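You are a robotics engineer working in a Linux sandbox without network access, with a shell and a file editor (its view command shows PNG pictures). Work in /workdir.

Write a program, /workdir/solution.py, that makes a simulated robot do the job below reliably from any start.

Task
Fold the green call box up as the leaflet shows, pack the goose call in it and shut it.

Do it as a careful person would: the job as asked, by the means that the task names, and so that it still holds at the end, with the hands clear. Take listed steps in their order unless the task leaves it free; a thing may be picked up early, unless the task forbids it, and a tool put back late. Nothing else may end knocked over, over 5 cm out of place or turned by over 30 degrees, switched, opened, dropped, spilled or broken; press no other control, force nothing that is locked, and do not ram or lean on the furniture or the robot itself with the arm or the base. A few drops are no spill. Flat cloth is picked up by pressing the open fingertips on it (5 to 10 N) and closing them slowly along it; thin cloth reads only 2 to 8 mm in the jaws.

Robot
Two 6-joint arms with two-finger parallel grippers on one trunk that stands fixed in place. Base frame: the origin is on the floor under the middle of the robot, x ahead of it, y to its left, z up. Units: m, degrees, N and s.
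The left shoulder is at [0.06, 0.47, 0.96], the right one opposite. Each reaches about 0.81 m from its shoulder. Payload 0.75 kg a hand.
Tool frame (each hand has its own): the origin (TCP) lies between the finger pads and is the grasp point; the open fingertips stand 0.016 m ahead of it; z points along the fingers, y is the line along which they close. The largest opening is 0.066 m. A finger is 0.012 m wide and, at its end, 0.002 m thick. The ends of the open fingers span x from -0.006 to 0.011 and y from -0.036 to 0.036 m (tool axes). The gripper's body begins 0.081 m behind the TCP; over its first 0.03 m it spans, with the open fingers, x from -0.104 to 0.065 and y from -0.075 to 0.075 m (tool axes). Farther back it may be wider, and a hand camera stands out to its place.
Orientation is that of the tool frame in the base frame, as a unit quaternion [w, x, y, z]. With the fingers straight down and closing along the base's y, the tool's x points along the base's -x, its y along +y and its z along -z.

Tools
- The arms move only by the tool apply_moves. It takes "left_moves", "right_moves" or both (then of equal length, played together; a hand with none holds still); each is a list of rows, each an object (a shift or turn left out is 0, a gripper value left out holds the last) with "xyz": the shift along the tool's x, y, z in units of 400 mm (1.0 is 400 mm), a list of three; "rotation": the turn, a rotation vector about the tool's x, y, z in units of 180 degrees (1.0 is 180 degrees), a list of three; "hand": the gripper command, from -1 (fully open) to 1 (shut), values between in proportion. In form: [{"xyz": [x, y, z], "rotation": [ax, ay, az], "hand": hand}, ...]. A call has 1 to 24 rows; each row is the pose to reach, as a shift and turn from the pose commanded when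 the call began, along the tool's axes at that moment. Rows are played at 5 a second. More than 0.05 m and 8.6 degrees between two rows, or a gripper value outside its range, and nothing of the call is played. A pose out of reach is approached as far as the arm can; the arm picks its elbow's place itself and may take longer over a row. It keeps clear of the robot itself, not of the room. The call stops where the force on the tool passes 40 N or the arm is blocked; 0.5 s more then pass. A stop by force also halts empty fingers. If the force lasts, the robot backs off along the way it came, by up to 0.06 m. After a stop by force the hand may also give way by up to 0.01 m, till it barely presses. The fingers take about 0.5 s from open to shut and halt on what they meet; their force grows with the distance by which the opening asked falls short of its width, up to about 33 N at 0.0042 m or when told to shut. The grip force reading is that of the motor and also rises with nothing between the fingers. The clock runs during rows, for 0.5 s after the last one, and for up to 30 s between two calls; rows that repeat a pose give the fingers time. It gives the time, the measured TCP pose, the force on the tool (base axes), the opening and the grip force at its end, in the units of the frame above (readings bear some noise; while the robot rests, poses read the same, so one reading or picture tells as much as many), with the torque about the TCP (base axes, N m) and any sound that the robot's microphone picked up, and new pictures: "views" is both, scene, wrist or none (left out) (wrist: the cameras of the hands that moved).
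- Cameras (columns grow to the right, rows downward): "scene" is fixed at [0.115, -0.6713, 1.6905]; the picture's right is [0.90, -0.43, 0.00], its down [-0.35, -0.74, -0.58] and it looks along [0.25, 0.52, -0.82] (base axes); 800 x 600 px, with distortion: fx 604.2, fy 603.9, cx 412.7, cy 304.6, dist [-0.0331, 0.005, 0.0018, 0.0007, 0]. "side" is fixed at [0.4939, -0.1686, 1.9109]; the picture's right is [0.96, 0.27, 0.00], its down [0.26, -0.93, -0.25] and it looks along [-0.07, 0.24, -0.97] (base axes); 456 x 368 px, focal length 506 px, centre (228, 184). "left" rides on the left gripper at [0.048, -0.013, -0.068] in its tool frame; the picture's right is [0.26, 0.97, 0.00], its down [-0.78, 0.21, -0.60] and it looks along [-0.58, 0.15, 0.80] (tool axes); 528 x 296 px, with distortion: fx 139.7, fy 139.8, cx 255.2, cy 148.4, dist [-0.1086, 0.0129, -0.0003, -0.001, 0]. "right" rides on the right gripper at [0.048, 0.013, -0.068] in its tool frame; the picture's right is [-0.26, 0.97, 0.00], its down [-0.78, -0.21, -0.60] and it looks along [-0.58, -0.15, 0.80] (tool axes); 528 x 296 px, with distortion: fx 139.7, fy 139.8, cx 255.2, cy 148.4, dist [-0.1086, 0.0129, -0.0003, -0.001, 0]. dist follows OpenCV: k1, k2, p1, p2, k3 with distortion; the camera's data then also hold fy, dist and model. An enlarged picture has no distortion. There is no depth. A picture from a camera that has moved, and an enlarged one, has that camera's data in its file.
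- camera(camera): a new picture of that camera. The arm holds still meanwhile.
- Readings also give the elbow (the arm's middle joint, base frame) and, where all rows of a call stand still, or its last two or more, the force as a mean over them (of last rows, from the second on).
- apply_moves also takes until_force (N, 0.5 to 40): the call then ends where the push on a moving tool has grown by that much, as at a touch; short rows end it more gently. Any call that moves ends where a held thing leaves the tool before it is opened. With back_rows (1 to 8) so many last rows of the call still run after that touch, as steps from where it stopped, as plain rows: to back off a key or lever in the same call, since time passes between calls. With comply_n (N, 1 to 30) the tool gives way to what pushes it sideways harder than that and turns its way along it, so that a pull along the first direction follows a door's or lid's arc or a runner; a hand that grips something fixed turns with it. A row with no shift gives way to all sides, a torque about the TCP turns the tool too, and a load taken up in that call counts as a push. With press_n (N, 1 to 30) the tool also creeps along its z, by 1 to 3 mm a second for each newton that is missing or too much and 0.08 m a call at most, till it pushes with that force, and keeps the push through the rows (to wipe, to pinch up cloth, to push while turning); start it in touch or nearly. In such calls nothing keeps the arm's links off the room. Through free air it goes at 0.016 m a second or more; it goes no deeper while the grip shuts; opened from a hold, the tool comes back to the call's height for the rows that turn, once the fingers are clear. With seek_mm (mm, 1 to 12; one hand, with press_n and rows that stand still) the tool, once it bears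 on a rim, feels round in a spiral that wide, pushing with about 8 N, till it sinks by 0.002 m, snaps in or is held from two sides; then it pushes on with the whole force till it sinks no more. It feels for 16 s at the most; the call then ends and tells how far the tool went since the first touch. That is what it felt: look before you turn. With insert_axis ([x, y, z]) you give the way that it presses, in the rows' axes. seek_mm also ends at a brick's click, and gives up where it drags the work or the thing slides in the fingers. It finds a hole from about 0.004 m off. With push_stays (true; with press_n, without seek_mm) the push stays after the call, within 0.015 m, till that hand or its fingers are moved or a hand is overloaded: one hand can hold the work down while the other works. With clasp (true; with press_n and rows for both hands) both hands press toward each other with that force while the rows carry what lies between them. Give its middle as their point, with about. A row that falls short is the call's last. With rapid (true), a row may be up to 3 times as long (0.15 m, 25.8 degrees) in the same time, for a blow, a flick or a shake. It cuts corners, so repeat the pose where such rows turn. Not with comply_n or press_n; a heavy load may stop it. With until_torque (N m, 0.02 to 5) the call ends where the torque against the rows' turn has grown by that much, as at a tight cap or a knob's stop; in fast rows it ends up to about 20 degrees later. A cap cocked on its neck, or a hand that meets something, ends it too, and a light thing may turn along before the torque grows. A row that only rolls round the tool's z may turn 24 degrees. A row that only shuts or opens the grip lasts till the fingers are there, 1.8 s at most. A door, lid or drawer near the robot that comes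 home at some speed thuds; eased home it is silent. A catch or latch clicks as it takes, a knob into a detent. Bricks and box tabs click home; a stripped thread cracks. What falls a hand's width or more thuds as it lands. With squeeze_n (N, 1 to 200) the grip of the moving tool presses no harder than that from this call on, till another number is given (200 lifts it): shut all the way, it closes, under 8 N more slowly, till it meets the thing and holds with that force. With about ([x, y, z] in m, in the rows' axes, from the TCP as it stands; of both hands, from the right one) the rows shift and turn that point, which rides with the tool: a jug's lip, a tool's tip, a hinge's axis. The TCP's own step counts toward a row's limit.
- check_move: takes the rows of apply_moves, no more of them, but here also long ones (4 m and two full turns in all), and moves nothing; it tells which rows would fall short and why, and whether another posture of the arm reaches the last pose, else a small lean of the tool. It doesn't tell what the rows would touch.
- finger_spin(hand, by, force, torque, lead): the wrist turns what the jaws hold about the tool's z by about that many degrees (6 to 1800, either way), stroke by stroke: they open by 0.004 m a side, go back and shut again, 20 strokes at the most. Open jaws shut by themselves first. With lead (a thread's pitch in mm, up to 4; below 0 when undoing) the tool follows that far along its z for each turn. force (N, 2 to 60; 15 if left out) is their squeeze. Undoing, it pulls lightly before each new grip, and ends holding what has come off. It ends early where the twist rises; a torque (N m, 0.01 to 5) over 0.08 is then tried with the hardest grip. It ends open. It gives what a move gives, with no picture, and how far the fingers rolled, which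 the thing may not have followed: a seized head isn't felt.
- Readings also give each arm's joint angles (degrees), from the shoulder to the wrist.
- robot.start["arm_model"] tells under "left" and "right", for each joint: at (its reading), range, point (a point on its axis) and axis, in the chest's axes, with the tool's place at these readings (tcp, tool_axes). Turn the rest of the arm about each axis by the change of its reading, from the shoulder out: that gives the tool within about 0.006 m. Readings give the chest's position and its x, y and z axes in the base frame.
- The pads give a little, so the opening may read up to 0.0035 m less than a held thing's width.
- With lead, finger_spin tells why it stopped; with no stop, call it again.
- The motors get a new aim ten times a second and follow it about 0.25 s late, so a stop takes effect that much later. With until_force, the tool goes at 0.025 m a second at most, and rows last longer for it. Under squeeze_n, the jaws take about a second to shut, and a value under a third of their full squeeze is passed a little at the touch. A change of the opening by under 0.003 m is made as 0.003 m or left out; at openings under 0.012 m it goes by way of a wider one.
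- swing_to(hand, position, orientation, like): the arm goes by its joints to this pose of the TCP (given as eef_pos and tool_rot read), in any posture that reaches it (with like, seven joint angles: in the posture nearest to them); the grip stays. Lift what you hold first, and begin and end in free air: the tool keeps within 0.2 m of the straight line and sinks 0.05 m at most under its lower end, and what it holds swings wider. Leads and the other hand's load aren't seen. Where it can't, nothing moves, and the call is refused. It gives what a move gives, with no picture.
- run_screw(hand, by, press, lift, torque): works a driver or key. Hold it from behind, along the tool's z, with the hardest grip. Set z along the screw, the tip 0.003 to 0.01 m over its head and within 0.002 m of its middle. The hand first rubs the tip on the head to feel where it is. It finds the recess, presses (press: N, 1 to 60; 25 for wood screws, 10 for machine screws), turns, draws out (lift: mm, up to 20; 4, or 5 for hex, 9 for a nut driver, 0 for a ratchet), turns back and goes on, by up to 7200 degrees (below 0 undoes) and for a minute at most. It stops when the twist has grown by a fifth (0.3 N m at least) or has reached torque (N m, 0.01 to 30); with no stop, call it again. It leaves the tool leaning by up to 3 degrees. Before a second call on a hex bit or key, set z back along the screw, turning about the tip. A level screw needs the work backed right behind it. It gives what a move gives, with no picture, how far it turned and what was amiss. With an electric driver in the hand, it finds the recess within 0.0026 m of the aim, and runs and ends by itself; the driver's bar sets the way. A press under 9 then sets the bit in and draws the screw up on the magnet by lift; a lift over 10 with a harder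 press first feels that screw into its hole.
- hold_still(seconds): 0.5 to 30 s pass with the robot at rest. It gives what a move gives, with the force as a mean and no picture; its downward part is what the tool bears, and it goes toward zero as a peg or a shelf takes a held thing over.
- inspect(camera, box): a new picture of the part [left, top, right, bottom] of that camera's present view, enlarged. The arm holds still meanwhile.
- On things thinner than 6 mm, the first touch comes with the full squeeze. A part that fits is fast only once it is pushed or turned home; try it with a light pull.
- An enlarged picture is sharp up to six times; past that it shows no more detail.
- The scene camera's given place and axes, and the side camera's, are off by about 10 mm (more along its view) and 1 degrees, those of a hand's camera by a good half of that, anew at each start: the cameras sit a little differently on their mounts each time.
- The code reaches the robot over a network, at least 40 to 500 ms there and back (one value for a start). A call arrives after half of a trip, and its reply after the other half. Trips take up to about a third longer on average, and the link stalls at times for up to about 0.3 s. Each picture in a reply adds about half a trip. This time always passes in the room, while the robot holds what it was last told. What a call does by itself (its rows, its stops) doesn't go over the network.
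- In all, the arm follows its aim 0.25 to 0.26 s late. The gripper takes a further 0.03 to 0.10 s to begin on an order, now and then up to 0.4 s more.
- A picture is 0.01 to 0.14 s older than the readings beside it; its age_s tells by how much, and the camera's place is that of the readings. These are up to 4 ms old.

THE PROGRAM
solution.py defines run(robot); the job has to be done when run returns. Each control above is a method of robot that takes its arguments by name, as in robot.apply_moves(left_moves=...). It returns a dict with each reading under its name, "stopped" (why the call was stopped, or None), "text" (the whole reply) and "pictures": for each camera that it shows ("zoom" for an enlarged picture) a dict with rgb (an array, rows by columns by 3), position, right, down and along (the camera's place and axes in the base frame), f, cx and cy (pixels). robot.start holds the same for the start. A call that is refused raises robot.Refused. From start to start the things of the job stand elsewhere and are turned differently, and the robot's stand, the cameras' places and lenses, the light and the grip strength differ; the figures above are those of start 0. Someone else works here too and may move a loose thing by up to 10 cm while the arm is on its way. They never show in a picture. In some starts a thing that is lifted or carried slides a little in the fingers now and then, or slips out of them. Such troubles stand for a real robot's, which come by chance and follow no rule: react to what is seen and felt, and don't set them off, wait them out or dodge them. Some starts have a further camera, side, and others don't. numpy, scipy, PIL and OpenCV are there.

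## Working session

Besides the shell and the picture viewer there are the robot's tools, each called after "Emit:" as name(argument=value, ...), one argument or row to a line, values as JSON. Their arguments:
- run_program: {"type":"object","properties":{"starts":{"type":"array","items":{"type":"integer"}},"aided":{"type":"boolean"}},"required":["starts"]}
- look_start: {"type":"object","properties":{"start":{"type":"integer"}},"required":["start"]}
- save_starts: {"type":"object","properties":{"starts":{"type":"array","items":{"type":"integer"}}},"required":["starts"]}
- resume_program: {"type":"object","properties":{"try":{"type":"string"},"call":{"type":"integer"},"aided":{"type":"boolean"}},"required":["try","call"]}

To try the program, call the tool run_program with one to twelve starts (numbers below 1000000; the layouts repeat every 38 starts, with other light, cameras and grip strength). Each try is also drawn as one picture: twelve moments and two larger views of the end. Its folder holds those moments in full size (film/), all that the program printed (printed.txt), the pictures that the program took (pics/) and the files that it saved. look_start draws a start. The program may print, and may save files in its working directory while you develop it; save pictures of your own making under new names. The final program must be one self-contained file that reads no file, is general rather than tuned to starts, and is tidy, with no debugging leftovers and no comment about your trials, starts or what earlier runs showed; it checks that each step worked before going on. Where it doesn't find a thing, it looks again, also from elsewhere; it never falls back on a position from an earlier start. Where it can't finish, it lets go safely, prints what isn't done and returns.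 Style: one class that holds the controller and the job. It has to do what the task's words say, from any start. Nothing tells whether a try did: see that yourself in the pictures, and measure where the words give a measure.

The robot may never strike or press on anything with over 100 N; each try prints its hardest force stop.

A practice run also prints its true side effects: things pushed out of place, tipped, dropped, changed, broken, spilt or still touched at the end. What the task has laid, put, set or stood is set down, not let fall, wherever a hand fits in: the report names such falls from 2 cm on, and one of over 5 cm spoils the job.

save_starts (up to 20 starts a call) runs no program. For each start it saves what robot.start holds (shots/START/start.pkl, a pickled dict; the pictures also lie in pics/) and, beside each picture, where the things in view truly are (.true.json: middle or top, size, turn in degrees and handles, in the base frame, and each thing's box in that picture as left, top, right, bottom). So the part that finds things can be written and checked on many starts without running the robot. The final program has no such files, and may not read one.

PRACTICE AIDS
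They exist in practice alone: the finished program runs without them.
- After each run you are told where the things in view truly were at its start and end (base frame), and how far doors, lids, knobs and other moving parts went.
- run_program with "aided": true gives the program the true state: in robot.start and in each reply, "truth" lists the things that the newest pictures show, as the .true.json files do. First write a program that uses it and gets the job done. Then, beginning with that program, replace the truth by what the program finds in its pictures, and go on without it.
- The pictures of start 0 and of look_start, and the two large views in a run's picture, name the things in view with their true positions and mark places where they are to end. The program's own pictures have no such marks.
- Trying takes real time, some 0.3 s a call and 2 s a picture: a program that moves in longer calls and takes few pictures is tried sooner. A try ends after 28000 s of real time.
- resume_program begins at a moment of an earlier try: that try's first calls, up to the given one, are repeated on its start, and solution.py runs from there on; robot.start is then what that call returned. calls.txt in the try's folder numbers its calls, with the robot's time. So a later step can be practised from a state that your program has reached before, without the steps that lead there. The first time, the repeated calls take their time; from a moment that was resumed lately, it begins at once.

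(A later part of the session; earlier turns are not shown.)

```bash
cd /workdir && cat src/g_lid.py
```

```text
    # ---------------------------------------------------------------- the call and the lid

    def find_call(self, near=None):
        """The call's centre and heading: looked for close by if its place is about known, else over the whole table."""
        gazes = [((430, -220), 0, 12, -10, 270), ((430, -80), 0, 25, -15, 270), ((480, -200), 90, 0, -25, 300),
                 ((380, 60), 0, 40, 0, 270), ((380, -330), 0, -10, -10, 270)]
        for gaze in ([] if near is None else [(near, 0, 15, -15, 190)]) + gazes:
            pose = self.gaze('right', *gaze)
            if inverse('right', pose.p, pose.R) is not None:
                self.travel(right=pose)
                misfit, *call = min(calls_in(self.view('right')), default=[99], key=lambda found: found[0])
                if misfit < 22:
                    return call
        raise Trouble('the goose call is not to be seen')

    def over_call(self, centre, heading, lean, height, gap):
        """The right hand astride the call, leaning along it."""
        R = rz(heading) @ ry(lean) @ DOWN
        return Pose(centre + [0, 0, 5 + height] - 2.5 * R[:, 0], R, float(gap), np.zeros(3))

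    def grasp_for(self, *places):
        """How to turn and lean the hand so that it can hold the call at each of these centres and headings."""
        def cost(turn, lean):
            poses = [self.over_call(centre, heading + turn, lean, w, 0) for centre, heading in places for w in (0, 90)]
            if max(np.linalg.norm(pose.p - WRIST * pose.R[:, 2] - SHOULDER['right']) for pose in poses) > 590:
                return np.inf
            rolls = np.array([inverse('right', pose.p, pose.R)[5] for pose in poses])
            return 10 * abs(lean) + np.abs(rolls).max() if np.ptp(rolls) < 190 and np.abs(rolls).max() < 165 else np.inf

        best = min(((turn, lean) for turn in (0, 180) for lean in range(-40, 41, 8)), key=lambda grasp: cost(*grasp))
        return best if cost(*best) < np.inf else None

    def take_call(self, centre, heading, lean):
        """Check from just above that the call still lies there, and grip it; its place if that worked."""
        for _ in range(3):
            hover = self.over_call(centre, heading, lean, 90, OPEN)
            self.travel(right=hover._replace(p=hover.p + 25 * hover.R[:, 0] * [1, 1, 0]))
            found = [call for misfit, *call in calls_in(self.view('right')) if misfit < 30]
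            seen, seen_heading = min(found, default=(np.zeros(3), 0), key=lambda call: np.linalg.norm(call[0] - centre))
            moved, turned = np.linalg.norm(seen - centre), wrap(seen_heading - heading, 180)
            if moved > 40 or abs(turned) > 20:
                return None
            centre, heading = seen, heading + turned
            if moved < 12:
                break
        self.move(step=15, right=[self.over_call(centre, heading, lean, *stage) for stage in
                                  ((50, OPEN), (0, OPEN), (0, OPEN), (0, 0), (0, 0))])
        return (centre, heading) if 22 < self.gap('right') < 38 else None

    def release_call(self):
        route = [self.shifted('right', (0, 0, w), OPEN) for w in (1, 1, 90)]
        self.move(step=20, right=route)

    def carry(self, route, step=30):
        """Take the call along a route; False if it has slipped out of the fingers."""
        with suppress(Snag):
            self.move(step=step, again='force', right=route)
        return self.gap('right') > 22

    def lay_call(self, centre, heading):
        """Carry the call low over the table to its waiting place; gives where to look for it next."""
        for turn in sorted(wrap(np.array([90, -90]) - heading), key=abs):
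            grasp = self.grasp_for((centre, heading), (PARK, heading + turn))
            if grasp:
                break
        else:
            raise Trouble('the goose call is out of reach')
        heading, lean = heading + grasp[0], grasp[1]
        held = self.take_call(centre, heading, lean)
        if held:
            middle = np.r_[min(500, (centre[0] + PARK[0]) / 2), (centre[1:] + PARK[1:]) / 2]
            route = [(*held, 14), (middle, heading + turn / 2, 14), (PARK, heading + turn, 14)]
            if self.carry([self.over_call(p, a, lean, w, 0) for p, a, w in route]):
                self.carry([self.over_call(PARK, heading + turn, lean, 0, 0)] * 2, step=5)
            centre = self.pose('right').p
        self.release_call()
        return centre

    def park_call(self):
        """Lay the call aside, where neither the card nor the hands will come."""
        centre = None
        for _ in range(7):
            centre, heading = self.find_call(centre)
            if centre[0] - 66 * abs(cosd(heading)) > 545:
                return
            centre = self.lay_call(centre, heading)
        raise Trouble('the goose call does not stay in the hand')

    def put_call_in(self, centre, heading):
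        """Carry the call low to the side of the box, then over its wall, and lay it on the base."""
        def held(u, height, gap=0, v=0):
            return self.tip('right', (u, v, 19 + height), aim(-90, 0, -20), gap, depth=12)

        beside = self.origin + rz(self.yaw) @ [-40, -205, 16]
        if self.in_box_frame(centre)[1] < -170:
            route = [self.over_call(centre, heading, 0, 14, 0), self.over_call(beside, self.yaw + 90, 0, 14, 0)]
        else:
            route = [self.over_call(p, a, 0, 75, 0) for p, a in ((centre, heading), (beside, self.yaw + 90))]
        if not (self.carry(route) and self.carry([held(-45, 70, v=200), held(-35, 70), held(0, 55), held(6, 15)])
                and self.carry([held(6, 2)] * 2, step=4)):
            centre = self.pose('right').p
            self.move(step=20, right=[self.shifted('right', (-30, 0, 60), 0)])
            return centre
        self.move(step=20, right=[held(6, 2, 40), held(6, 2, 40), held(-5, 50, 40), held(-50, 110, 40)])
        return self.origin

    def pack_call(self):
        centre = PARK
        for _ in range(8):
            centre, heading = self.find_call(centre)
            if (np.abs(self.in_box_frame(centre)[:2]) < (40, 70)).all():
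                self.travel(right=self.tip('right', (-70, 200, 160), aim(0, 20, -20), OPEN))
                return
            heading = 80 + wrap(heading - 80, 180)
            if np.linalg.norm(centre + [0, 0, WRIST] - SHOULDER['right']) > 585:
                centre = self.lay_call(centre, heading)
                continue
            held = self.take_call(centre, heading, 0)
            if held:
                centre = self.put_call_in(*held)
            else:
                self.release_call()
        raise Trouble('the goose call does not stay in the hand')

    def leave(self, hand):
        self.move(step=15, **{hand: [self.shifted(hand, (0, 0, 0)), self.shifted(hand, (0, 0, 0), 30),
                                     self.shifted(hand, (-5, 0, 70), 30)]})
        self.travel(**{hand: aside(hand)})

    def by_lid(self, lid, gap=0, force=0, v=72):
        """The right hand astride the lid, from the side."""
        return self.tip('right', on_lid(lid, 60 + (v - 72) / 4, 0, v), aim(-90, 68, -lid), gap, push=(0, 0, -force))

    def by_flap(self, lid, flap, gap=0, force=0, radius=28):
        """The left hand astride the tuck flap."""
        place = on_lid(lid, LID, 0, 25) + radius * along(BACK, 90 + lid + flap)[0]
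        return self.tip('left', place, aim(-90, 15, -lid - flap), gap, push=(0, 0, -force))

    def hold_lid(self):
        """Pinch the lid past its flat wing, and press the box onto the table by it."""
        self.travel(right=self.by_lid(-15, OPEN, v=165))
        self.move(step=20, right=[self.by_lid(-15, OPEN), self.by_lid(AJAR, 20), self.by_lid(AJAR), self.by_lid(AJAR)])
        self.move(right=[self.by_lid(AJAR, force=8)])

    def bend_flap(self):
        """Pinch the tuck flap, bend it past square and keep hold of it where it springs back to."""
        def turn(*stages):
            self.move(left=[self.by_flap(lid, max(flap, first)) for lid, flap in stages],
                      right=[self.by_lid(lid, force=8) for lid, _ in stages])

        first = self.box['flap']
        self.travel(left=self.by_flap(AJAR, max(first, 20), OPEN, radius=90))
        self.move(step=20, left=[self.by_flap(AJAR, max(first, 10), OPEN, radius=60), self.by_flap(AJAR, first, OPEN)]
                  + [self.by_flap(AJAR, first)] * 2)
        turn((-12, 20), (-16, 40), (-20, 60))
        turn((-23, 80), (-26, 100), (-26, 118))
        turn((-22, 100), (-15, 80), (AJAR, 65))
        self.box['flap'] = 60
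        self.move(left=[self.by_flap(AJAR, 65, force=8)])

    def fold_wing(self, hand):
        """Fold a wing round onto the lid and pinch it there, so that it springs back no further than square."""
        def finger(angle, gap, clear, force=0, radius=36):
            inside, out = radius * sind(angle) - clear * cosd(angle), radius * cosd(angle) + clear * sind(angle)
            return self.tip(hand, on_lid(AJAR, 55, inside, 86.9 + out), aim(-90, 68, -AJAR), gap, -1,
                            (-force * cosd(angle), -force * sind(angle), 0))

        self.travel(**{hand: finger(0, 50, 20, radius=85)})
        self.move(step=15, **{hand: [finger(0, 50, 20)]})
        for stages in (((0, 50, 4), (20, 50, 4, 3), (40, 50, 4, 4.5), (60, 50, 3, 5)),
                       ((80, 50, 2, 5), (100, 48, 2, 3), (115, 42, 2)), ((130, 32, 1.5), (145, 24, 1.5), (160, 16, 1.5))):
            self.move(step=10, **{hand: [finger(*stage) for stage in stages]})
        self.wait(6)
        self.box[hand + ' wing'] = 95
        self.move(step=15, **{hand: [finger(140, 40, 3), finger(110, 50, 3), finger(80, 50, 6), finger(30, 50, 10, radius=90)]})

    def fold_lid(self):
        self.hold_front('left', (362, 20), 0)
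        self.hold_lid()
        self.leave('left')
        self.fold_wing('left')
        self.move(left=[self.shifted('left', (-20, 40, 120))])
        self.bend_flap()
        self.move(step=20, right=[self.by_lid(AJAR), self.by_lid(AJAR, 40), self.by_lid(AJAR, 50, v=165)])
        self.fold_wing('right')
        self.move(step=20, left=[self.by_flap(AJAR, 65), self.by_flap(AJAR, 65, 30), self.by_flap(AJAR, 65, 30, radius=85)])
        self.travel(left=aside('left'))

    def lid_ready(self):
        self.look(lid=15, flap=50, **dict.fromkeys(WINGS, 90))
        return self.box['flap'] > 40 and min(map(self.box.get, WINGS)) > 70

    def shut_lid(self):
        """Draw the lid down by its flap, squeeze the two together, lead the flap in and press the lid home."""
        def on_top(lid, flap, back, gap, force=0):
            return self.tip('left', on_flap(lid, flap, 36) + [0, 10, 0], aim(-90, 12, back), gap, -1, (0, 0, -force))

        def tent(lid, flap, down_lid):
            span = on_lid(lid, LID - down_lid, -1.5) - on_flap(lid, flap, 36)
            return on_top(lid, flap, -np.degrees(np.arctan2(span[2], span[0])), np.linalg.norm(span), 3)

        def press(lid, back, gap, force):
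            return self.tip('left', on_lid(lid, 66, -1.5, 10), aim(-90, 12, back), gap, 1, (0, 0, -force))

        def brace(v, w, force=0):
            return self.laid_across('right', 10, v, w, force, 73)

        start = on_top(-15, 55, 5, OPEN)
        self.travel(left=start._replace(p=start.p + rz(self.yaw) @ [-25, 30, 35]), right=brace(130, 90))
        self.move(step=20, left=[start], right=[brace(94, 75)])
        self.move(step=3, right=[brace(94, 66, 12)])
        self.steer('left', [on_top(0, 70, 12, 50, 3), tent(15, 80, 16), tent(30, 92, 25), tent(42, 108, 30), tent(52, 116, 30),
                            tent(60, 116, 31), tent(68, 112, 32), press(69, -22, 52, 4), press(75, -10, OPEN, 6),
                            press(84, -6, OPEN, 8), press(93, -3, OPEN, 11)])
        self.box.update(lid=91, flap=88)
        self.move(step=10, right=[brace(94, 66), brace(104, 76), brace(140, 100)])
        self.wait(8)
        self.move(step=10, left=[self.shifted('left', (0, 0, 10)), self.shifted('left', (0, 0, 60))])
        self.travel(**{h: aside(h) for h in HANDS})
        self.wait(20)

    def lid_shut(self):
        self.look(lid=60, **dict.fromkeys(WINGS, 90))
        return self.box['lid'] > 82 and min(map(self.box.get, WINGS)) > 70
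```

```bash
cd /workdir && cat src/a_head.py src/b_card.py src/c_ctl.py
```

```text
"""Fold the green call box, pack the goose call in it and shut it.

Lengths are in mm, angles in degrees, forces in N. The box frame has its origin on the table under the middle of the
base, u toward the lid, v to the left and w up. Hand poses in it are written for the left hand and mirrored for the
right, so that a positive v always means the hand's own side.
"""
import re
from collections import namedtuple
from contextlib import suppress
from functools import partial

import cv2
import numpy as np
from scipy.ndimage import map_coordinates
from scipy.optimize import least_squares
from scipy.spatial.transform import Rotation

HANDS = ('left', 'right')
SIDE = {'left': 1, 'right': -1}
OTHER = {'left': 'right', 'right': 'left'}
OPEN = 66.0
FULL_GRIP = 200
TABLE = 740.0

# The arm: shoulder, links, joint limits and joint stiffness (N m per radian).
SHOULDER = {h: np.array([60.0, 470.0 * SIDE[h], 960.0]) for h in HANDS}
UPPER_ARM, FOREARM, WRIST = np.array([59.55, 0.0, 300.0]), 300.0, 199.7
TOOL_AT_ZERO = np.array([[0, 0, 1.0], [0, 1, 0], [-1, 0, 0]])
LIMITS = np.array([[-175, -104, 2, -175, -105, -175], [175, 70, 178, 175, 126, 175]])
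STIFFNESS = np.array([80.0, 210.0, 250.0, 70.0, 170.0, 50.0])
# How far a joint rests from its aim after moving up (first row) or down; shoulder and elbow per N m of weight.
TRAIL = np.array([[-0.1, 0.02, 0.02, -0.3, -0.4, -0.25], [0.12, 0.225, 0.3, 0.3, 0.1, 0.25]])
DOWN = np.diag([-1.0, 1.0, -1.0])

Pose = namedtuple('Pose', 'p R gap push')


class Trouble(Exception):
    """A step of the job could not be done."""


class Snag(Trouble):
    """A move was stopped for good."""


def cosd(a):
    return np.cos(np.radians(a))


def sind(a):
    return np.sin(np.radians(a))


def unit(v):
    return np.asarray(v, float) / np.linalg.norm(v)


def wrap(a, period=360):
    return (a + period / 2) % period - period / 2


def rx(a):
    return np.array([[1, 0, 0], [0, cosd(a), -sind(a)], [0, sind(a), cosd(a)]])


def ry(a):
    return np.array([[cosd(a), 0, sind(a)], [0, 1, 0], [-sind(a), 0, cosd(a)]])


def rz(a):
    return np.array([[cosd(a), -sind(a), 0], [sind(a), cosd(a), 0], [0, 0, 1]])


def turn_by(vector):
    return Rotation.from_rotvec(vector, degrees=True).as_matrix()


def turn_of(R):
    return Rotation.from_matrix(R).as_rotvec(degrees=True)


def aim(roll=0, out=0, back=0):
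    """A tool pointing down, rolled about the vertical, leant out to its own side and then back toward the lid."""
    return ry(back) @ rx(-out) @ rz(roll) @ DOWN


def aside(hand):
    """A pose clear of the work and of the cameras' view of it."""
    return Pose(np.array([340, 380 * SIDE[hand], 960.0]), DOWN, OPEN, np.zeros(3))


def blend(a, b, t):
    return Pose(a.p + t * (b.p - a.p), a.R @ turn_by(t * turn_of(a.R.T @ b.R)), a.gap + t * (b.gap - a.gap),
                a.push + t * (b.push - a.push))


def linkage(hand, q):
    """The TCP, the tool's axes, and a point on and the direction of every joint axis."""
    s, shoulder = -SIDE[hand], SHOULDER[hand]
    upper = rz(s * q[0]) @ ry(q[1])
    fore = upper @ ry(q[2] - 90)
    tool = fore @ rx(s * q[3]) @ ry(q[4])
    elbow = shoulder + upper @ UPPER_ARM
    wrist = elbow + FOREARM * fore[:, 0]
    points = np.array([shoulder, shoulder, elbow, wrist, wrist, wrist])
    axes = np.array([[0, 0, s], upper[:, 1], upper[:, 1], s * fore[:, 0], tool[:, 1], s * tool[:, 0]])
    return wrist + WRIST * tool[:, 0], tool @ rx(s * q[5]) @ TOOL_AT_ZERO, points, axes


def forward(hand, q):
    return linkage(hand, q)[:2]


def jacobian(hand, q):
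    """The TCP's shift per radian of each joint."""
    p, _, points, axes = linkage(hand, q)
    return np.cross(axes, p - points).T


def inverse(hand, p, R, near=None):
    """The joint angles that reach a pose with the elbow up, or None: nearest to `near`, else with the wrist down."""
    s, length = -SIDE[hand], np.linalg.norm(UPPER_ARM)
    wrist = p - WRIST * R[:, 2] - SHOULDER[hand]
    waist, out, far = np.degrees(np.arctan2(wrist[1], wrist[0])), np.hypot(*wrist[:2]), np.linalg.norm(wrist)
    if not 100 < far < length + FOREARM - 0.1:
        return None
    rise = np.degrees(np.arctan2(wrist[2], out) + np.arccos((length**2 + far**2 - FOREARM**2) / (2 * length * far)))
    shoulder = 90 - rise - np.degrees(np.arctan2(UPPER_ARM[0], UPPER_ARM[2]))
    dip = np.degrees(np.arctan2(length * sind(rise) - wrist[2], out - length * cosd(rise)))
    M = (rz(waist) @ ry(dip)).T @ R @ TOOL_AT_ZERO.T
    found = []
    for g in (1, -1):
        last = [s * np.arctan2(g * M[1, 0], -g * M[2, 0]), g * np.arccos(np.clip(M[0, 0], -1, 1)),
                s * np.arctan2(g * M[0, 1], g * M[0, 2])]
        found.append(np.r_[s * waist, shoulder, dip - shoulder + 90, np.degrees(last)])
    if near is None:
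        return found[0]
    return min((near + wrap(q - near) for q in found), key=lambda q: np.abs(q - near).sum())


def trail(hand, q, way):
    """How far the joints come to rest from their aim, given the way (+1, -1 or 0) each has last moved."""
    p, R, (shoulder, _, elbow, wrist, *_), _ = linkage(hand, q)
    out = unit(np.r_[(wrist - shoulder)[:2], 0])
    masses = [(0.8, shoulder + 0.7 * (elbow - shoulder)), (0.32, elbow + 0.35 * (wrist - elbow)),
              (0.41, elbow + 0.88 * (wrist - elbow)), (0.12, wrist + 50 * R[:, 2]), (0.85, p + R @ [-18, 0, -95])]
    load = np.ones(6)
    load[1] = 0.00981 * sum(m * (x - shoulder) @ out for m, x in masses)
    load[2] = 0.00981 * sum(m * (x - elbow) @ out for m, x in masses[1:])
    return load * (TRAIL[0] + TRAIL[1] + way * (TRAIL[0] - TRAIL[1])) / 2


def strain(hand, q, push):
    """How far the joints' aims must lead for the tool to push with a force."""
    return np.degrees(jacobian(hand, q).T @ push / 1000 / STIFFNESS)


def both_ways(half):
    return half + [(u, -v) for u, v in half[::-1]]


def blank():
    """The panels of the flat blank, parents first: parent, a point on the crease, the way it folds up from, outline."""
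    ear = [(54, 95), (110, 95), (108.5, 117), (95.5, 141.8), (54, 141.8)]
    flap = [(212.1, 82), (244, 82), (252.5, 80.3), (259.6, 75.6), (264.3, 68.5), (266, 60)]
    wing = [(114.5, 86.9), (116, 93), (120.5, 104), (128, 115), (141, 127), (156.5, 138.3), (187, 138.3), (204.5, 86.9)]
    panels = {'base': (None, None, None, both_ways([(-51.5, 98.3), (51.5, 98.3)])),
              'front': ('base', (-51.5, 0), (-1, 0), both_ways([(-102, 0), (-105, 7), (-112, 10), (-112, 95), (-51.5, 95)])),
              'back': ('base', (51.5, 0), (1, 0), both_ways([(51.5, 95), (112.6, 95)])),
              'lid': ('back', (112.6, 0), (1, 0), both_ways([(112.6, 86.9), (212.1, 86.9)])),
              'flap': ('lid', (212.1, 0), (1, 0), both_ways(flap))}
    for hand, s in SIDE.items():
        for name, parent, v, outline in (
                ('front ear', 'front', 95, [(-u, v) for u, v in ear]), ('back ear', 'back', 95, ear),
                ('outer', 'base', 98.3, [(-52.7, 98.3), (-52.7, 159.3), (52.7, 159.3), (52.7, 98.3)]),
                ('top', hand + ' outer', 159.3, [(-48.5, 159.3), (-48.3, 166.1), (48.3, 166.1), (48.5, 159.3)]),
                ('inner', hand + ' top', 166.1, [(-48.3, 166.1), (-45.6, 224.3), (-10, 224.3), (-9, 227.9), (9, 227.9),
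                                                 (10, 224.3), (45.6, 224.3), (48.3, 166.1)]),
                ('wing', 'lid', 86.9, wing)):
            panels[hand + ' ' + name] = (parent, (0, s * v), (0, s), [(u, s * v) for u, v in outline])
    return panels


def rim(outline):
    """Points 6 mm apart round an outline, the direction of the outline at each, and whether it is a corner."""
    points = []
    for a, b in zip(np.array(outline, float), np.roll(outline, -1, axis=0)):
        count = int(np.ceil(np.linalg.norm(b - a) / 6))
        points += [[*(a + (b - a) * k / count), 0, *unit(b - a), 0, k == 0] for k in range(count)]
    return np.array(points)


PANELS = blank()
RIMS = [rim(outline) for *_, outline in PANELS.values()]
RIM, OWNER = np.vstack(RIMS), np.repeat(np.arange(len(RIMS)), [len(r) for r in RIMS])
OUTLINE = RIM[:, :2]
EARS, WINGS = ([name for name in PANELS if name.endswith(kind)] for kind in ('ear', 'wing'))
# A state of the box: the place and turn of its base, and the angle of every crease.
FLAT = dict.fromkeys(['x', 'y', 'z', 'yaw', 'pitch', 'roll', *list(PANELS)[1:]], 0.0)
AFLOAT = dict(x=30, y=30, z=30, yaw=8, pitch=6, roll=6)  # how far the box may seem off to an uncalibrated camera
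GAZES = ((0, 55, 0, 240), (-80, 50, 0, 220), (-60, 25, -25, 240), (0, 20, -30, 200), (60, 25, -20, 240), (80, 40, 10, 220),
         (0, 30, 22, 260), (0, 15, 0, 150))


def placement(box):
    return np.array([box['x'], box['y'], box['z']]), rz(box['yaw']) @ ry(box['pitch']) @ rx(box['roll'])


def folded(box):
    """The rim points of all panels in a state: their places in the card's middle plane, directions and normals."""
    p, R = placement(box)
    frames = {'base': (p + 1.5 * R[:, 2], R)}
    for name, (parent, crease, way, _) in list(PANELS.items())[1:]:
        (p, R), crease = frames[parent], np.array([*crease, 0])
        turned = R @ (ry(-way[0] * box[name]) if way[0] else rx(way[1] * box[name]))
        frames[name] = (p + (R - turned) @ crease, turned)
    p, R = (np.array(part)[OWNER] for part in zip(*frames.values()))
    return p + np.einsum('nij,nj->ni', R, RIM[:, :3]), np.einsum('nij,nj->ni', R, RIM[:, 3:6]), R[:, :, 2]


PINS = [(u, s * v) for u, v in ((80, 115), (-80, 115), (20, 135), (15, 190), (170, 110), (175, 65), (238, 45),
                                (-85, 65), (80, 65)) for s in (1, -1)]
DECK = 250  # the fingertips keep this far ahead of the robot
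FLAT_PLACE, WORK_PLACE = np.array([335, 50, TABLE]), np.array([385, 0, TABLE])
PARK = np.array([580, -265, TABLE + 16])  # where the call waits
AJAR = -8  # the lid is held this far past upright while its wings and flap are folded
FRONT, BACK, WALL, LID, FLAP = -1, 1, 61.0, 99.5, 54.0


def moment(angle):
    """The moment (N mm) of a long crease that is bent this far for the first time."""
    return 480 * np.radians(min(angle, 14 + 0.43 * (angle - 14)))


def along(end, angle):
    """The direction up the front or back wall, and its inward normal, when it is folded by an angle."""
    return np.array([end * cosd(angle), 0, sind(angle)]), np.array([-end * sind(angle), 0, cosd(angle)])


def on_wall(end, radius, angle, v=0.0):
    """A place on the outer face of the front or back wall."""
    up, inward = along(end, angle)
    return [end * 51.5, v, 1.5] + radius * up - 1.5 * inward


def across(angle):
    """The direction along a panel of the side flap that has turned by an angle, and its inward normal."""
    return np.array([0, cosd(angle), sind(angle)]), np.array([0, -sind(angle), cosd(angle)])


def on_inner_wall(outer, inner, radius):
    """A place on the face of the inner wall that lay on the table, when the two walls have turned by these angles."""
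    crease = [0, 98.3, 1.5] + WALL * across(outer)[0] + 6.8 * across((outer + inner) / 2)[0]
    return crease + radius * across(inner)[0] - 1.5 * across(inner)[1]


def on_lid(lid, length, inside=0.0, v=0.0):
    """A place this far up the lid and inside its middle plane, when the lid is shut by an angle."""
    up, inward = along(BACK, 90 + lid)
    return [51.5, v, 1.5 + WALL] + length * up + inside * inward


def on_flap(lid, flap, radius):
    """A place on the outer face of the tuck flap."""
    up, inward = along(BACK, 90 + lid + flap)
    return on_lid(lid, LID) + radius * up - 1.5 * inward


class BoxPacker:
    """The controller of both arms and the job."""

    def __init__(self, robot):
        self.robot = robot
        self.reply = robot.start
        self.offset = {h: np.zeros(6) for h in HANDS}
        self.way = {h: np.zeros(6) for h in HANDS}
        self.command = {h: self.reading(h) for h in HANDS}
        self.goal = {h: Pose(*self.reading(h), OPEN, np.zeros(3)) for h in HANDS}
        self.box = {**FLAT, 'x': 350, 'y': 60, 'z': TABLE}
        self.sounds = []
        self.calibrated = False
        self.mount = {}
        for camera, picture in robot.start['pictures'].items():
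            view, (p, R) = view_of(picture), self.reading(camera) if camera in HANDS else (np.zeros(3), np.eye(3))
            self.mount[camera] = R.T @ (view.p - p), R.T @ view.R

    @property
    def origin(self):
        return np.array([self.box['x'], self.box['y'], TABLE])

    @property
    def yaw(self):
        return self.box['yaw']

    def expect(self, place, yaw):
        self.box.update(x=place[0], y=place[1], yaw=yaw)

    def in_box_frame(self, point):
        return rz(self.yaw).T @ (point - self.origin)

    # ---------------------------------------------------------------- the arms

    def call(self, name, **arguments):
        reply = getattr(self.robot, name)(**arguments)
        if 'left_eef_pos' in reply:
            self.reply = reply
        return reply

    def reading(self, hand):
        w, *xyz = self.reply[hand + '_tool_rot']
        return 1000 * np.array(self.reply[hand + '_eef_pos']), Rotation.from_quat(xyz + [w]).as_matrix()

    def joints(self, hand):
        """The six joint readings, refined by the finer reading of the TCP."""
        q = np.delete(np.array(self.reply[hand + '_joint angles'], float), 2)
        J = np.radians(jacobian(hand, q))
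        return q + J.T @ np.linalg.solve(J @ J.T + 2 * np.eye(3), self.reading(hand)[0] - forward(hand, q)[0])

    def pose(self, hand):
        """Where the tool truly is, as far as the calibration tells."""
        return Pose(*forward(hand, self.joints(hand) + self.offset[hand]), self.goal[hand].gap, np.zeros(3))

    def gap(self, hand):
        return 1000 * self.reply[hand + '_finger_gap']

    def bears(self, hand):
        """Whether something holds the pushing hand back: with nothing there, the soft arm goes on past its goal."""
        return (self.pose(hand).p - self.goal[hand].p) @ unit(self.goal[hand].push) < 12

    def move(self, step=45, turn=8, firm=False, **arguments):
        """Lead one hand or both through lists of poses, in rows of at most `step` and `turn`."""
        routes = {h: arguments.pop(h) for h in HANDS if h in arguments}
        paths = {h: [self.goal[h]] for h in routes}
        for i in range(max(map(len, routes.values()))):
            legs = {h: (paths[h][-1], route[min(i, len(route) - 1)]) for h, route in routes.items()}
            size = max(max(np.linalg.norm(b.p - a.p) / step, np.linalg.norm(turn_of(a.R.T @ b.R)) / turn)
                       for a, b in legs.values())
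            count = max(1, int(np.ceil(size - 1e-6)))
            for h, (a, b) in legs.items():
                paths[h] += [blend(a, b, (k + 1) / count) for k in range(count)]
        self.play({h: self.aims(h, path, firm) for h, path in paths.items()}, **arguments)

    def aims(self, hand, path, firm=False):
        """For each pose after the first, the pose to command so that the soft joints get there.

        With `firm` the push is a least value: the friction of shoulder and elbow is taken to work against it.
        """
        q, way, held, rows = self.joints(hand), self.way[hand], None, []
        for pose in path:
            q = inverse(hand, pose.p, pose.R, q + self.offset[hand])
            if q is None:
                raise Trouble('the %s arm cannot reach its work' % hand)
            q = q - self.offset[hand]
            lead = strain(hand, q, pose.push)
            target = q + lead
            if held is None:
                held = target
                continue
            moved = np.abs(target - held) > 0.06
            way, held = np.where(moved, np.sign(target - held), way), np.where(moved, target, held)
            if firm:
                way[1:3] = np.where(np.abs(lead) > 0.1, np.sign(lead), way)[1:3]
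            rows.append((Pose(*forward(hand, target - trail(hand, q, way)), pose.gap, pose.push), pose, way))
        return rows

    def play(self, rows, again='.', **options):
        """Send rows of (command, goal, way), split to the size and number that a call takes.

        The readings hold friction and jolts, so a first stop whose reason matches `again` does not end the move.
        """
        steps = {h: [] for h in rows}
        last = {h: Pose(*self.command[h], self.goal[h].gap, np.zeros(3)) for h in rows}
        for row in zip(*rows.values()):
            size = max(max(np.linalg.norm(r[0].p - last[h].p) / 49.5,
                           np.linalg.norm(turn_of(last[h].R.T @ r[0].R)) / 8.55) for h, r in zip(rows, row))
            count = max(1, int(np.ceil(size)))
            for h, r in zip(rows, row):
                steps[h] += [(blend(last[h], r[0], (k + 1) / count), r[1], r[2]) for k in range(count)]
                last[h] = r[0]
        for first in range(0, max(map(len, steps.values())), 24):
            moves = {}
            for h in steps:
                part, (p, R) = steps[h][first:first + 24], self.command[h]
                moves[h + '_moves'] = [dict(xyz=(R.T @ (c.p - p) / 400).tolist(),
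                                            rotation=(turn_of(R.T @ c.R) / 180).tolist(),
                                            hand=float(np.clip(1 - 2 * c.gap / OPEN, -1, 1))) for c, _, _ in part]
                self.command[h], self.goal[h], self.way[h] = part[-1][0][:2], part[-1][1], part[-1][2]
            reply = self.call('apply_moves', **moves, **options)
            self.sounds.append(reply.get('heard') or '')
            if reply['stopped']:
                holding = {h: [goal] * 2 for h, goal in self.goal.items() if h not in rows and goal.push.any()}
                for h in HANDS:
                    self.take_over(h)
                if holding and again:
                    self.move(step=10, again=None, **holding)
                row = again and re.search(r'row (\d+).*' + again, reply['stopped'])
                if not row:
                    raise Snag(reply['stopped'])
                return self.move(step=12, again=None, **options, **{
                    h: [goal for _, goal, _ in steps[h][first + int(row[1]) - 1:]] for h in steps})
            if 'out of reach' in reply['text']:
                for h in steps:
                    self.take_over(h)
                return

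    def steer(self, hand, poses, step=8):
        """Go from pose to pose, learning on the way the sideways force that the soft waist joint has to make up for."""
        extra = np.zeros(3)
        for pose in poses:
            self.move(step=step, **{hand: [pose._replace(push=pose.push + extra)]})
            lever = jacobian(hand, self.joints(hand))[:, 0]
            lag = lever @ (pose.p - self.pose(hand).p) / (lever @ lever)
            extra += 900 * STIFFNESS[0] * lag * lever / (lever @ lever)
            extra *= min(1, 8 / np.linalg.norm(extra))

    def travel(self, **poses):
        """Take hands through free air by their joints, to the posture with the wrist bent downward."""
        ends = {h: inverse(h, pose.p, pose.R) for h, pose in poses.items()}
        if any(q is None for q in ends.values()):
            raise Trouble('an arm cannot reach its work')
        starts = {h: self.joints(h) + self.offset[h] for h in poses}
        count = 1
        while True:
            paths = {h: [Pose(*forward(h, starts[h] + k / count * (ends[h] - starts[h])), pose.gap, np.zeros(3))
                         for k in range(count + 1)] for h, pose in poses.items()}
            size = max(max(np.linalg.norm(b.p - a.p) / 47, np.linalg.norm(turn_of(a.R.T @ b.R)) / 8.3,
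                           np.abs(ends[h] - starts[h]).max() / count / 12)
                       for h, path in paths.items() for a, b in zip(path, path[1:]))
            if size <= 1:
                return self.play({h: self.aims(h, path) for h, path in paths.items()})
            count = max(count + 1, int(count * size))

    def take_over(self, hand):
        """Command the pose that keeps the hand where it is: rows count from the commanded pose, which a stop hides."""
        q, self.goal[hand], self.way[hand] = self.joints(hand), self.pose(hand), np.zeros(6)
        p, R = self.command[hand] = forward(hand, q - trail(hand, q, 0))
        try:
            self.call('swing_to', hand=hand, position=(p / 1000).tolist(),
                      orientation=np.roll(Rotation.from_matrix(R).as_quat(), 1).tolist())
        except self.robot.Refused:  # too near the other hand for a swing
            self.command[hand] = self.reading(hand)

    def wait(self, seconds):
        self.call('hold_still', seconds=seconds)

    def tip(self, hand, point, R, gap=0.0, finger=0, push=(0, 0, 0), depth=0.0):
        """The pose that puts a fingertip (+1 or -1 along the tool's y, 0 between them) at a point of the box frame.

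        With `depth` the place that far up the fingers goes there instead.
        """
        mirror = np.diag([1.0, SIDE[hand], 1.0])
        axes = rz(self.yaw) @ mirror
        tcp = np.asarray(point, float) - R @ [2.5, finger * gap / 2, 16 - depth]
        return Pose(self.origin + axes @ tcp, axes @ R @ mirror, float(gap), axes @ np.asarray(push, float))

    def shifted(self, hand, by, gap=None):
        """The hand's goal, moved in the box frame and with no push."""
        goal = self.goal[hand]
        by = rz(self.yaw) @ np.multiply(by, [1, SIDE[hand], 1])
        return Pose(goal.p + by, goal.R, goal.gap if gap is None else gap, np.zeros(3))
```

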